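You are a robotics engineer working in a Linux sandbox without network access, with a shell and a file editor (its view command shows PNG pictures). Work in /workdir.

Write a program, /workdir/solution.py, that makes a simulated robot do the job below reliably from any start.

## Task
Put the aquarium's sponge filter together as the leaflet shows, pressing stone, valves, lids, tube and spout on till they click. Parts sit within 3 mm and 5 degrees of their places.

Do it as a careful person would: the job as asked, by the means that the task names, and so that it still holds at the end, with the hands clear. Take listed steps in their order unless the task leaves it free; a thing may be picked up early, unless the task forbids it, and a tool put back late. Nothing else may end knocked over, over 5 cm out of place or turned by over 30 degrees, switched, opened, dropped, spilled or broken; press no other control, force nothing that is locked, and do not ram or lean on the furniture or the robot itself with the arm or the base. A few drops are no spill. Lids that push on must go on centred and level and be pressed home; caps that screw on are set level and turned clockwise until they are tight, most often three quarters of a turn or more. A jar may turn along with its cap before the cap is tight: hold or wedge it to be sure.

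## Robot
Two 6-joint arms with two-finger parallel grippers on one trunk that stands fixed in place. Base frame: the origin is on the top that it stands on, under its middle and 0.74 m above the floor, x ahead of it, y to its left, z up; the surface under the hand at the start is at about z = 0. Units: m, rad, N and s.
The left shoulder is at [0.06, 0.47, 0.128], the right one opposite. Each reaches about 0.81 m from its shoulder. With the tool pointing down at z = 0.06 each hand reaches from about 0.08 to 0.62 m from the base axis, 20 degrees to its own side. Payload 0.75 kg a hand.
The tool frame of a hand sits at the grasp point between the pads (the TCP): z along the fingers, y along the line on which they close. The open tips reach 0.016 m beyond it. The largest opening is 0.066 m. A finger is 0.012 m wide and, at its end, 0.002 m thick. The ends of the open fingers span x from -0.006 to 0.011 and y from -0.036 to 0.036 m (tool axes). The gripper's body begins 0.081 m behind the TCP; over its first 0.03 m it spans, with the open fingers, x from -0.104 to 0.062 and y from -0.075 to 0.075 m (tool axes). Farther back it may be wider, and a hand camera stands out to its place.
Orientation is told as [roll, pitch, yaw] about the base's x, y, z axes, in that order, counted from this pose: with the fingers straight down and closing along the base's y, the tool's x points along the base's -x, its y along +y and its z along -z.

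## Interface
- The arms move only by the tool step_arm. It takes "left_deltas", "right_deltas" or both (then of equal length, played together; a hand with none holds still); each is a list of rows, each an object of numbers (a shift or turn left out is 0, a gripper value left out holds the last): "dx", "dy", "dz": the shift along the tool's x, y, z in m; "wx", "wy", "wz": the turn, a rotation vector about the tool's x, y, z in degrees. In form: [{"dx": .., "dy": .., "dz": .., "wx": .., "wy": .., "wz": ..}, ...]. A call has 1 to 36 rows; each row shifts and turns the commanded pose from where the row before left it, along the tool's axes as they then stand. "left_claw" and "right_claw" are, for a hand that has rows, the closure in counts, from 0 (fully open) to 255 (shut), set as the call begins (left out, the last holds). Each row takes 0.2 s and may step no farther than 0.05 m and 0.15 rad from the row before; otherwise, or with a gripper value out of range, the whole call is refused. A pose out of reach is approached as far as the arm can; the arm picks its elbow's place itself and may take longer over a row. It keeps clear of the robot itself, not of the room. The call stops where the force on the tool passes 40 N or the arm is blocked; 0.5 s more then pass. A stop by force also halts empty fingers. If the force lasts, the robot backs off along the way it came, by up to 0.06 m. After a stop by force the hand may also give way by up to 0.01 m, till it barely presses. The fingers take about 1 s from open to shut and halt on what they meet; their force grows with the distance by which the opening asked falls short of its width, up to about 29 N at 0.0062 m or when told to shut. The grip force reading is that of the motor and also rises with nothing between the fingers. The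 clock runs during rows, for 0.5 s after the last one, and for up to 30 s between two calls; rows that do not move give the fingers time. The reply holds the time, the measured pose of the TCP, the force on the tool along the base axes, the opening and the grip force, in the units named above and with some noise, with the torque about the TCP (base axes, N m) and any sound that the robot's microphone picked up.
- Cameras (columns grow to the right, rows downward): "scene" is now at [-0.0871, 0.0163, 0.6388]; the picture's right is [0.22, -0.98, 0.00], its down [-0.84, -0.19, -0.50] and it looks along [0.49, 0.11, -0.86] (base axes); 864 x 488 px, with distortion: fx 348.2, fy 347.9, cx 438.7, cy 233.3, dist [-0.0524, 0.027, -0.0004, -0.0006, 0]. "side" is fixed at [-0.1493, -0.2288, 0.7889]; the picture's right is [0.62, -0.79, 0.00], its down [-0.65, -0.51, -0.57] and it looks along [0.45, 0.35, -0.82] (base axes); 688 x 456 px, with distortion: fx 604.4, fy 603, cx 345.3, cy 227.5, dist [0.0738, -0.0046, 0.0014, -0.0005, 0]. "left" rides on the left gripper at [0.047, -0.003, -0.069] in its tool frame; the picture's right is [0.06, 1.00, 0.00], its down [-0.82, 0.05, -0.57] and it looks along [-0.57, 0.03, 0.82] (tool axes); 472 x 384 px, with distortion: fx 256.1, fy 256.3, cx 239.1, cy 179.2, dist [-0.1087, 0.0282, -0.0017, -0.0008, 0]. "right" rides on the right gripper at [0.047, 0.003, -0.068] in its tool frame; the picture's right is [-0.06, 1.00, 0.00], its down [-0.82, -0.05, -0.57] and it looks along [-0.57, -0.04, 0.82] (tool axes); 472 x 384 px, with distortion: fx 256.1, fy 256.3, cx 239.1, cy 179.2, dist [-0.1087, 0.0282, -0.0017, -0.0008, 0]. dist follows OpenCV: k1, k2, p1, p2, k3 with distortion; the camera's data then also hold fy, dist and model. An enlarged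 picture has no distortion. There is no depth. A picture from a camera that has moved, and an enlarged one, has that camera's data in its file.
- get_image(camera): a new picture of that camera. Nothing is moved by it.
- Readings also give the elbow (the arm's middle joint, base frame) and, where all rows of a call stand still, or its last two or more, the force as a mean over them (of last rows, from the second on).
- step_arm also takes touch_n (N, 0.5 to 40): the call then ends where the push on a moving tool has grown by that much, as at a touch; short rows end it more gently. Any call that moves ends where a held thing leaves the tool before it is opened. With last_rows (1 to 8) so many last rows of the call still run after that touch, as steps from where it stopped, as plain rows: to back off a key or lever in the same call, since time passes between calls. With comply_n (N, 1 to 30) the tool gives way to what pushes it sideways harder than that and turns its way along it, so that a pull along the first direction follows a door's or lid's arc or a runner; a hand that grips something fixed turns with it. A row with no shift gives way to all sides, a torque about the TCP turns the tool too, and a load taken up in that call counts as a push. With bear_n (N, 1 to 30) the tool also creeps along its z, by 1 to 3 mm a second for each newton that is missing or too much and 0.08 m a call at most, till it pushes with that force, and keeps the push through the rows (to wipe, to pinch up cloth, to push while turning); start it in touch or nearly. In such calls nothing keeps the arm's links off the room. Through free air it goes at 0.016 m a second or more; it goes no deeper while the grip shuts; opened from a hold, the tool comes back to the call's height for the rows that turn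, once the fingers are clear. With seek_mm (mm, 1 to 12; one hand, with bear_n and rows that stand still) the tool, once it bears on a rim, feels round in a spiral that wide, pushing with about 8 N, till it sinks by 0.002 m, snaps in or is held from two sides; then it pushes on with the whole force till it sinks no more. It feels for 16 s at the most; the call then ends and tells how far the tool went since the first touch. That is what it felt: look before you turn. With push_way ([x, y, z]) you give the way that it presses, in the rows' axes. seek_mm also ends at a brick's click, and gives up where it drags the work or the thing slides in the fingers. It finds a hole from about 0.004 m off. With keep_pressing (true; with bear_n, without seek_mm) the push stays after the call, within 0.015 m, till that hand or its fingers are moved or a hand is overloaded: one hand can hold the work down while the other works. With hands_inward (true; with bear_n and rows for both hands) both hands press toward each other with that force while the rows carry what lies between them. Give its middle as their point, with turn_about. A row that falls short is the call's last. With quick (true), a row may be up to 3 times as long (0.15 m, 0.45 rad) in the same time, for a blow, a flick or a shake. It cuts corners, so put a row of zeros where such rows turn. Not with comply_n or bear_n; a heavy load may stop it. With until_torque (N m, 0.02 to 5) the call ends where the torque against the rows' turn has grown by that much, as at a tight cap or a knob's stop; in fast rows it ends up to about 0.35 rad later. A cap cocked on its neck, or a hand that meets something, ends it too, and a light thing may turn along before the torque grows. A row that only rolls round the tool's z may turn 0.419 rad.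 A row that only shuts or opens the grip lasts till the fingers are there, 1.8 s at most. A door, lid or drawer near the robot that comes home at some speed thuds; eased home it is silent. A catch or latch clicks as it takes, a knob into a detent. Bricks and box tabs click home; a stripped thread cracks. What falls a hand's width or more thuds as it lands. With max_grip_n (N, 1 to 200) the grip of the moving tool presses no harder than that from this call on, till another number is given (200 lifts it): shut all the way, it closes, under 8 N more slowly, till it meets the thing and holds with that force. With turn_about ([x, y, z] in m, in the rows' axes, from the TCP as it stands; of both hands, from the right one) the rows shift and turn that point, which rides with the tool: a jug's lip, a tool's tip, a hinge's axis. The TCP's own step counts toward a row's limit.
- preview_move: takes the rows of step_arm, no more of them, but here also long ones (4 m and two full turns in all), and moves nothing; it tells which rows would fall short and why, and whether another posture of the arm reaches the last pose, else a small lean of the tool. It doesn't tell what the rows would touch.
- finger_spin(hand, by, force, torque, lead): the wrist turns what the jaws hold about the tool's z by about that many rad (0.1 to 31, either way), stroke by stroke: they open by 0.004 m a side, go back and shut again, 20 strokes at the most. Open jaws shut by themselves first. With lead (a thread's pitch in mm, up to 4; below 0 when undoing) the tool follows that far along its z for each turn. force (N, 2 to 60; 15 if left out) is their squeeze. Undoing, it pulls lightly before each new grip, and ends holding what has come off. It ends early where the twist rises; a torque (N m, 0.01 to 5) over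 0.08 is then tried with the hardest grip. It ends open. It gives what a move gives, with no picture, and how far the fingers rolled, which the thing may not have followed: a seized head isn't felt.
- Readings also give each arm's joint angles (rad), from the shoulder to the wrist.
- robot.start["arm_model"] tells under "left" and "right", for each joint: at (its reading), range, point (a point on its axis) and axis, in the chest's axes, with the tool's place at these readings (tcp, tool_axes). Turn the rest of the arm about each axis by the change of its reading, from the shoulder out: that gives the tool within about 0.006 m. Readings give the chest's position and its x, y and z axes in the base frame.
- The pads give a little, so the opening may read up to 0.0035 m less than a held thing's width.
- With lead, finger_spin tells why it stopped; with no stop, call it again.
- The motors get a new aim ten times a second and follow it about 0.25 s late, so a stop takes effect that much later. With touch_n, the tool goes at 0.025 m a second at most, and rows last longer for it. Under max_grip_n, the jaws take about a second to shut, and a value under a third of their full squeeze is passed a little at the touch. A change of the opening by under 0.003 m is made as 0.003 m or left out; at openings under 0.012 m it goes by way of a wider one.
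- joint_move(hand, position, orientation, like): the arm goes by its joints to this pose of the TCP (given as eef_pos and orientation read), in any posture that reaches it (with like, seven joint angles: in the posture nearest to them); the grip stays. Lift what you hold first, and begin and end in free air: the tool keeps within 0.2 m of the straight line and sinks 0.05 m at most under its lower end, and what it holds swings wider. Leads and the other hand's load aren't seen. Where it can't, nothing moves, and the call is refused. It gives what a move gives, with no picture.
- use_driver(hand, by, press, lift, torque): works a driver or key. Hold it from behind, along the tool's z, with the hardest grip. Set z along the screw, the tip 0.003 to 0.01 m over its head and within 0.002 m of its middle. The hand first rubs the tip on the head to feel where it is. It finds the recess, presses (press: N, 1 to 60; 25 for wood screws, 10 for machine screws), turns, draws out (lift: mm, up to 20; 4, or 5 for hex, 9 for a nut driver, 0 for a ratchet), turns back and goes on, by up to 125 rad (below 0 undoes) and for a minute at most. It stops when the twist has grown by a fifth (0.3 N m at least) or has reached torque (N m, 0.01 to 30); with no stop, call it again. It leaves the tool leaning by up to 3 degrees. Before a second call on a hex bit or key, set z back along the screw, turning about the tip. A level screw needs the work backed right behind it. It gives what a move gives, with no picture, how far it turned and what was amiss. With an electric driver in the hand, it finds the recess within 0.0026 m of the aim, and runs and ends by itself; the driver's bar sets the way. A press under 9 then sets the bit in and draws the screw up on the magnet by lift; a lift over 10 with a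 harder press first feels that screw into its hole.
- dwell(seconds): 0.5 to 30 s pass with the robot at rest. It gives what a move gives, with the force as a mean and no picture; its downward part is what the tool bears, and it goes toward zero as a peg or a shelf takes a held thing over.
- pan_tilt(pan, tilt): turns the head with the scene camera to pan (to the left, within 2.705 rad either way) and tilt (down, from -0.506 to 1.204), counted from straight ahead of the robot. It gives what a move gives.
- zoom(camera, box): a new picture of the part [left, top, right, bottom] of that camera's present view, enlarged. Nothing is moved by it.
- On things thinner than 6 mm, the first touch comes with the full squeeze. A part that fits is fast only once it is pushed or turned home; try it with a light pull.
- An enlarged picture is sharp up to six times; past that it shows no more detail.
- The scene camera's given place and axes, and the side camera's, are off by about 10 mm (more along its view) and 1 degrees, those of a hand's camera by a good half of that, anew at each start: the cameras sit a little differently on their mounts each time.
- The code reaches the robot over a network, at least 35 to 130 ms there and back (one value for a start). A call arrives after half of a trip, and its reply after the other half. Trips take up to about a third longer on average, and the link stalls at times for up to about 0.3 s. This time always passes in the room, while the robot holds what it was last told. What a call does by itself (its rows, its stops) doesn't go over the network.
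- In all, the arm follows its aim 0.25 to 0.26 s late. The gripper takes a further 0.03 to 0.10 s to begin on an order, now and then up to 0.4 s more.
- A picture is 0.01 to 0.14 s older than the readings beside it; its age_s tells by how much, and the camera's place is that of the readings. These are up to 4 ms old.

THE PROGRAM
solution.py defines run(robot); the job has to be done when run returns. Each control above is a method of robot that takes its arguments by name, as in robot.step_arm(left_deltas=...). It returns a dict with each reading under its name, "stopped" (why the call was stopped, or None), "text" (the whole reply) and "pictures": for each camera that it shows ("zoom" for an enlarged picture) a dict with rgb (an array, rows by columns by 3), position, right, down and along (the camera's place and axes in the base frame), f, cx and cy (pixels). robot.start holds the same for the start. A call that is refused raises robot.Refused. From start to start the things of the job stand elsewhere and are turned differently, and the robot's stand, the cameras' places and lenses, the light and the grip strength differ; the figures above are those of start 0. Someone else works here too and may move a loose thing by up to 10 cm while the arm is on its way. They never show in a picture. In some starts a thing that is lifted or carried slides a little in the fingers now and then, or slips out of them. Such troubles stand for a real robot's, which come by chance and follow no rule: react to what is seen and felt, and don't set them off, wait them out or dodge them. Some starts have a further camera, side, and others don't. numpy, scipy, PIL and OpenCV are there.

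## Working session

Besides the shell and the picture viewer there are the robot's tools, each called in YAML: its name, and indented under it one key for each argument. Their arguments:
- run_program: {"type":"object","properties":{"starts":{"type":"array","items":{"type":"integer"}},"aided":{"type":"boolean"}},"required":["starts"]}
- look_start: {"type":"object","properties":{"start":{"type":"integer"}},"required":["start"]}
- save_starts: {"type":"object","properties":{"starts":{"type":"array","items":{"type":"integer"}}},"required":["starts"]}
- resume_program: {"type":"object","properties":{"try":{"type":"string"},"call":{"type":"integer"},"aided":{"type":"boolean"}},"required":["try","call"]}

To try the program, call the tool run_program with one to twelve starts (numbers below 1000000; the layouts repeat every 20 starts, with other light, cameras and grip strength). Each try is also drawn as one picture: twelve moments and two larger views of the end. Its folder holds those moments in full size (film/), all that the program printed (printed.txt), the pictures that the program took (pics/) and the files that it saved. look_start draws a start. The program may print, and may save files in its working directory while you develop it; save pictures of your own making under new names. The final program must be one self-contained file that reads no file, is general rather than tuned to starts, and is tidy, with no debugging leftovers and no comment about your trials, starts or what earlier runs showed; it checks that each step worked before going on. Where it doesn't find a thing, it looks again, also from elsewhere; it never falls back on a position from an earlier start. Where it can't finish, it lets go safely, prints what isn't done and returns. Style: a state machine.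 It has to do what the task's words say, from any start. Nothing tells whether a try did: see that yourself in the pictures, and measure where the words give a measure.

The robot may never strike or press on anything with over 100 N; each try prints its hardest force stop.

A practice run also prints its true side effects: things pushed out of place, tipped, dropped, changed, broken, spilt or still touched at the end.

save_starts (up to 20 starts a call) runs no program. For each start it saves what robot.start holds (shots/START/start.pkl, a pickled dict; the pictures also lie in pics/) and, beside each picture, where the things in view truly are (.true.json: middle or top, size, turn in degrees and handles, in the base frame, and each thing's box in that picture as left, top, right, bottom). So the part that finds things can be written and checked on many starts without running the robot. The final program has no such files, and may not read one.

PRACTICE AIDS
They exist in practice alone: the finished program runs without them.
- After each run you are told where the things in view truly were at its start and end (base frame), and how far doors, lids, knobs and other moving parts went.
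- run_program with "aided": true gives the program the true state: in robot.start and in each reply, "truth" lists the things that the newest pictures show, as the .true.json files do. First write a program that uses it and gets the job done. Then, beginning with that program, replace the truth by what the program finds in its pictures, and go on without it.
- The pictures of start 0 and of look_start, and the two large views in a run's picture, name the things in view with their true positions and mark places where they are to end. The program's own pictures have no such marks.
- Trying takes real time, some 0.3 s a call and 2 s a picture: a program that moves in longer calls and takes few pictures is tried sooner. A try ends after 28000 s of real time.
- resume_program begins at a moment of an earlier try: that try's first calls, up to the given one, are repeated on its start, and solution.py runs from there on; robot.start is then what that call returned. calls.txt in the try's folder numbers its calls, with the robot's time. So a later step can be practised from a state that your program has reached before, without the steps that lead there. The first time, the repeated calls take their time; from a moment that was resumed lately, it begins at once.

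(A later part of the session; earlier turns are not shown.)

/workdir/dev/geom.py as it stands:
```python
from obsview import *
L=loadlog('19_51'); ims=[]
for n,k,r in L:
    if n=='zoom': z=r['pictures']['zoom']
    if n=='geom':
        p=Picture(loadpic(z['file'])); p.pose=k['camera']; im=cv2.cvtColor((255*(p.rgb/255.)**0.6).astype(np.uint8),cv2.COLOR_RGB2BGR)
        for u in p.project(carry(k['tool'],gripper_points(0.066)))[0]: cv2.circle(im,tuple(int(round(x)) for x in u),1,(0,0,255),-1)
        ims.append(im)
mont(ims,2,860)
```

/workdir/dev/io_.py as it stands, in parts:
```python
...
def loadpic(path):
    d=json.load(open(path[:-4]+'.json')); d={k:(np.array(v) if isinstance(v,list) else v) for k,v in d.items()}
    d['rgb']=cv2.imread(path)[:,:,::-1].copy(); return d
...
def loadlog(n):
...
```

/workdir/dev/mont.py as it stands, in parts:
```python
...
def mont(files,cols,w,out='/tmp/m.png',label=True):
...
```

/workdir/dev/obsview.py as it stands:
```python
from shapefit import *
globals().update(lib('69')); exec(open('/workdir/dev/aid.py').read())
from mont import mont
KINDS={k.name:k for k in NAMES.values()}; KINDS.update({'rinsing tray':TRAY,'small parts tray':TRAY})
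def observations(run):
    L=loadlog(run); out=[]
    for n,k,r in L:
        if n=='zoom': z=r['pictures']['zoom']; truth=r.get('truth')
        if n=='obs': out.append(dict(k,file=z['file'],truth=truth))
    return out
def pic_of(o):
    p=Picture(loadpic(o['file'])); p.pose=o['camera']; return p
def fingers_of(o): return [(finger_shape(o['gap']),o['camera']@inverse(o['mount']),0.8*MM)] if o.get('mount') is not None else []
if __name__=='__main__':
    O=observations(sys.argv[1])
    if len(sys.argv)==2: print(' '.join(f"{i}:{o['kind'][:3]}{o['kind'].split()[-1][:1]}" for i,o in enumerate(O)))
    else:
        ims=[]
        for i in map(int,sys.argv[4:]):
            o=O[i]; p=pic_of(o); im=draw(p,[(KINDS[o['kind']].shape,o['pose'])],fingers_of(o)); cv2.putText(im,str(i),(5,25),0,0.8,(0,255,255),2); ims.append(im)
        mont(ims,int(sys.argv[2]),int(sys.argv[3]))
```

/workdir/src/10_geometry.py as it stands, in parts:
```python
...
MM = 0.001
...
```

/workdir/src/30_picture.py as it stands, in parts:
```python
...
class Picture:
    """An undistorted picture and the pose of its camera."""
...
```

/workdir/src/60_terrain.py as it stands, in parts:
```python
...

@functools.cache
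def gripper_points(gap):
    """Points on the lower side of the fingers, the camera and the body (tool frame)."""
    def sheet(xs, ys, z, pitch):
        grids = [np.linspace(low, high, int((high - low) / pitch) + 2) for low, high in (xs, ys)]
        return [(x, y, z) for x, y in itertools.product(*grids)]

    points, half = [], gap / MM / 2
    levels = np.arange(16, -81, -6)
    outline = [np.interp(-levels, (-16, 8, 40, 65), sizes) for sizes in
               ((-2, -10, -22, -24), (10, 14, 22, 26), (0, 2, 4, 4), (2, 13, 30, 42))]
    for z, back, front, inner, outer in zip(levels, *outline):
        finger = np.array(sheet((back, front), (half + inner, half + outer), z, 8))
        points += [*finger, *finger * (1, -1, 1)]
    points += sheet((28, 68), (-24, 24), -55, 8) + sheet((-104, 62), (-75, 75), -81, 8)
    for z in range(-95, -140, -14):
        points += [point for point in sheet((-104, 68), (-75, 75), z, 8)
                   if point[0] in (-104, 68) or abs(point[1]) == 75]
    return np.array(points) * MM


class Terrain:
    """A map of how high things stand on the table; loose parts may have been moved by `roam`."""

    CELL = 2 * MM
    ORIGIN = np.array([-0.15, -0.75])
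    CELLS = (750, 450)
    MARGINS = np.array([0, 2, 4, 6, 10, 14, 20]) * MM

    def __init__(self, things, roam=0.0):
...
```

View /tmp/m.png

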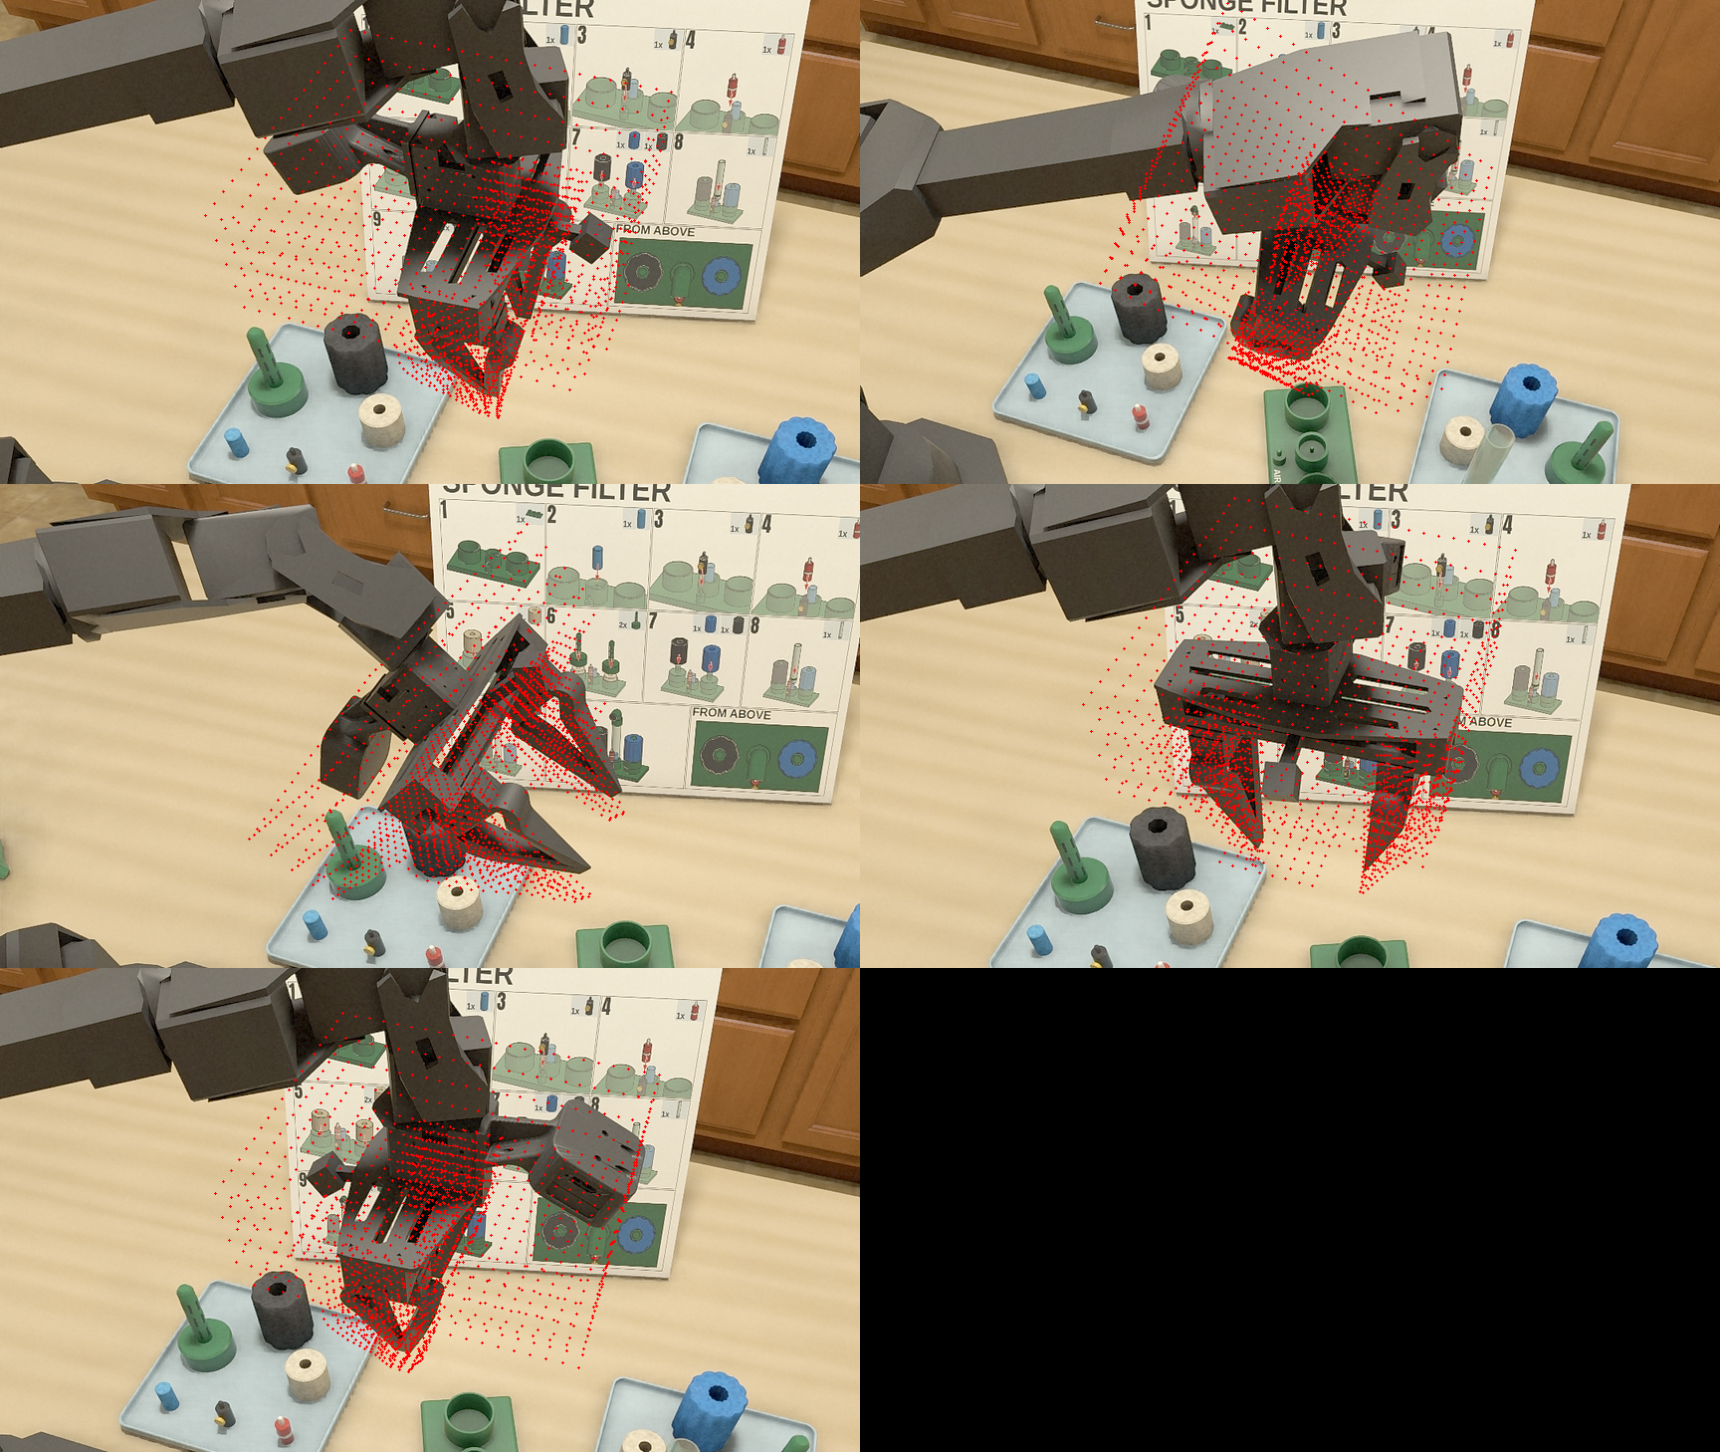

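```bash
cd /workdir; python3 - <<'E'
s=open('src/60_terrain.py').read()
a=s.index('@functools.cache'); b=s.index('class Terrain')
s=s[:a]+'''@functools.cache
def gripper_points(gap):
    """Points that enclose the fingers, the rail, the cameras and the wrist (tool frame)."""
    def sheet(xs, ys, z):
        grids = [np.linspace(low, high, int((high - low) / 8) + 2) for low, high in (xs, ys)]
        return [(x, y, z) for x, y in itertools.product(*grids)]

    points, half = [], gap / MM / 2
    levels = np.arange(16, -81, -6)
    outline = [np.interp(-levels, (-16, 8, 40, 65), sizes) for sizes in
               ((-2, -10, -22, -24), (10, 14, 22, 26), (0, 2, 4, 4), (2, 13, 30, 42))]
    for z, back, front, inner, outer in zip(levels, *outline):
        finger = np.array(sheet((back, front), (half + inner, half + outer), z))
        points += [*finger, *finger * (1, -1, 1)]
    points += sheet((-32, 32), (-80, 80), -79) + sheet((30, 62), (-18, 18), -58) + sheet((62, 70), (-18, 18), -76)
    points += sheet((-108, -32), (-28, 28), -90) + sheet((-116, -108), (-28, 28), -115)
    for z in range(-110, -240, -20):
        points += [(48 * np.cos(angle), 48 * np.sin(angle), z) for angle in np.arange(16) * np.pi / 8]
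    return np.array(points) * MM


'''+s[b:]
open('src/60_terrain.py','w').write(s)
E
cd dev; sed -i 's/tuple(int(round(x)) for x in u)/tuple(int(round(x)) for x in u+(2,-15))/' geom.py; sed -i 's/mont(ims,2,860)/mont([ims[0],ims[2],ims[3],ims[4]],2,800)/' geom.py; python3 geom.py; cp /tmp/m.png /tmp/g.png
cat > near.py <<'E'
from obsview import *
ims=[]
for run in sys.argv[1:]:
  for n,k,r in loadlog(run):
    if n=='zoom': z=r['pictures']['zoom']
    if n=='near':
        p=Picture(loadpic(z['file'])); ims.append(cv2.cvtColor(p.rgb,cv2.COLOR_RGB2BGR))
mont(ims,5,360)
E
python3 near.py 19_51 19_52
```

```text
(no output)
```

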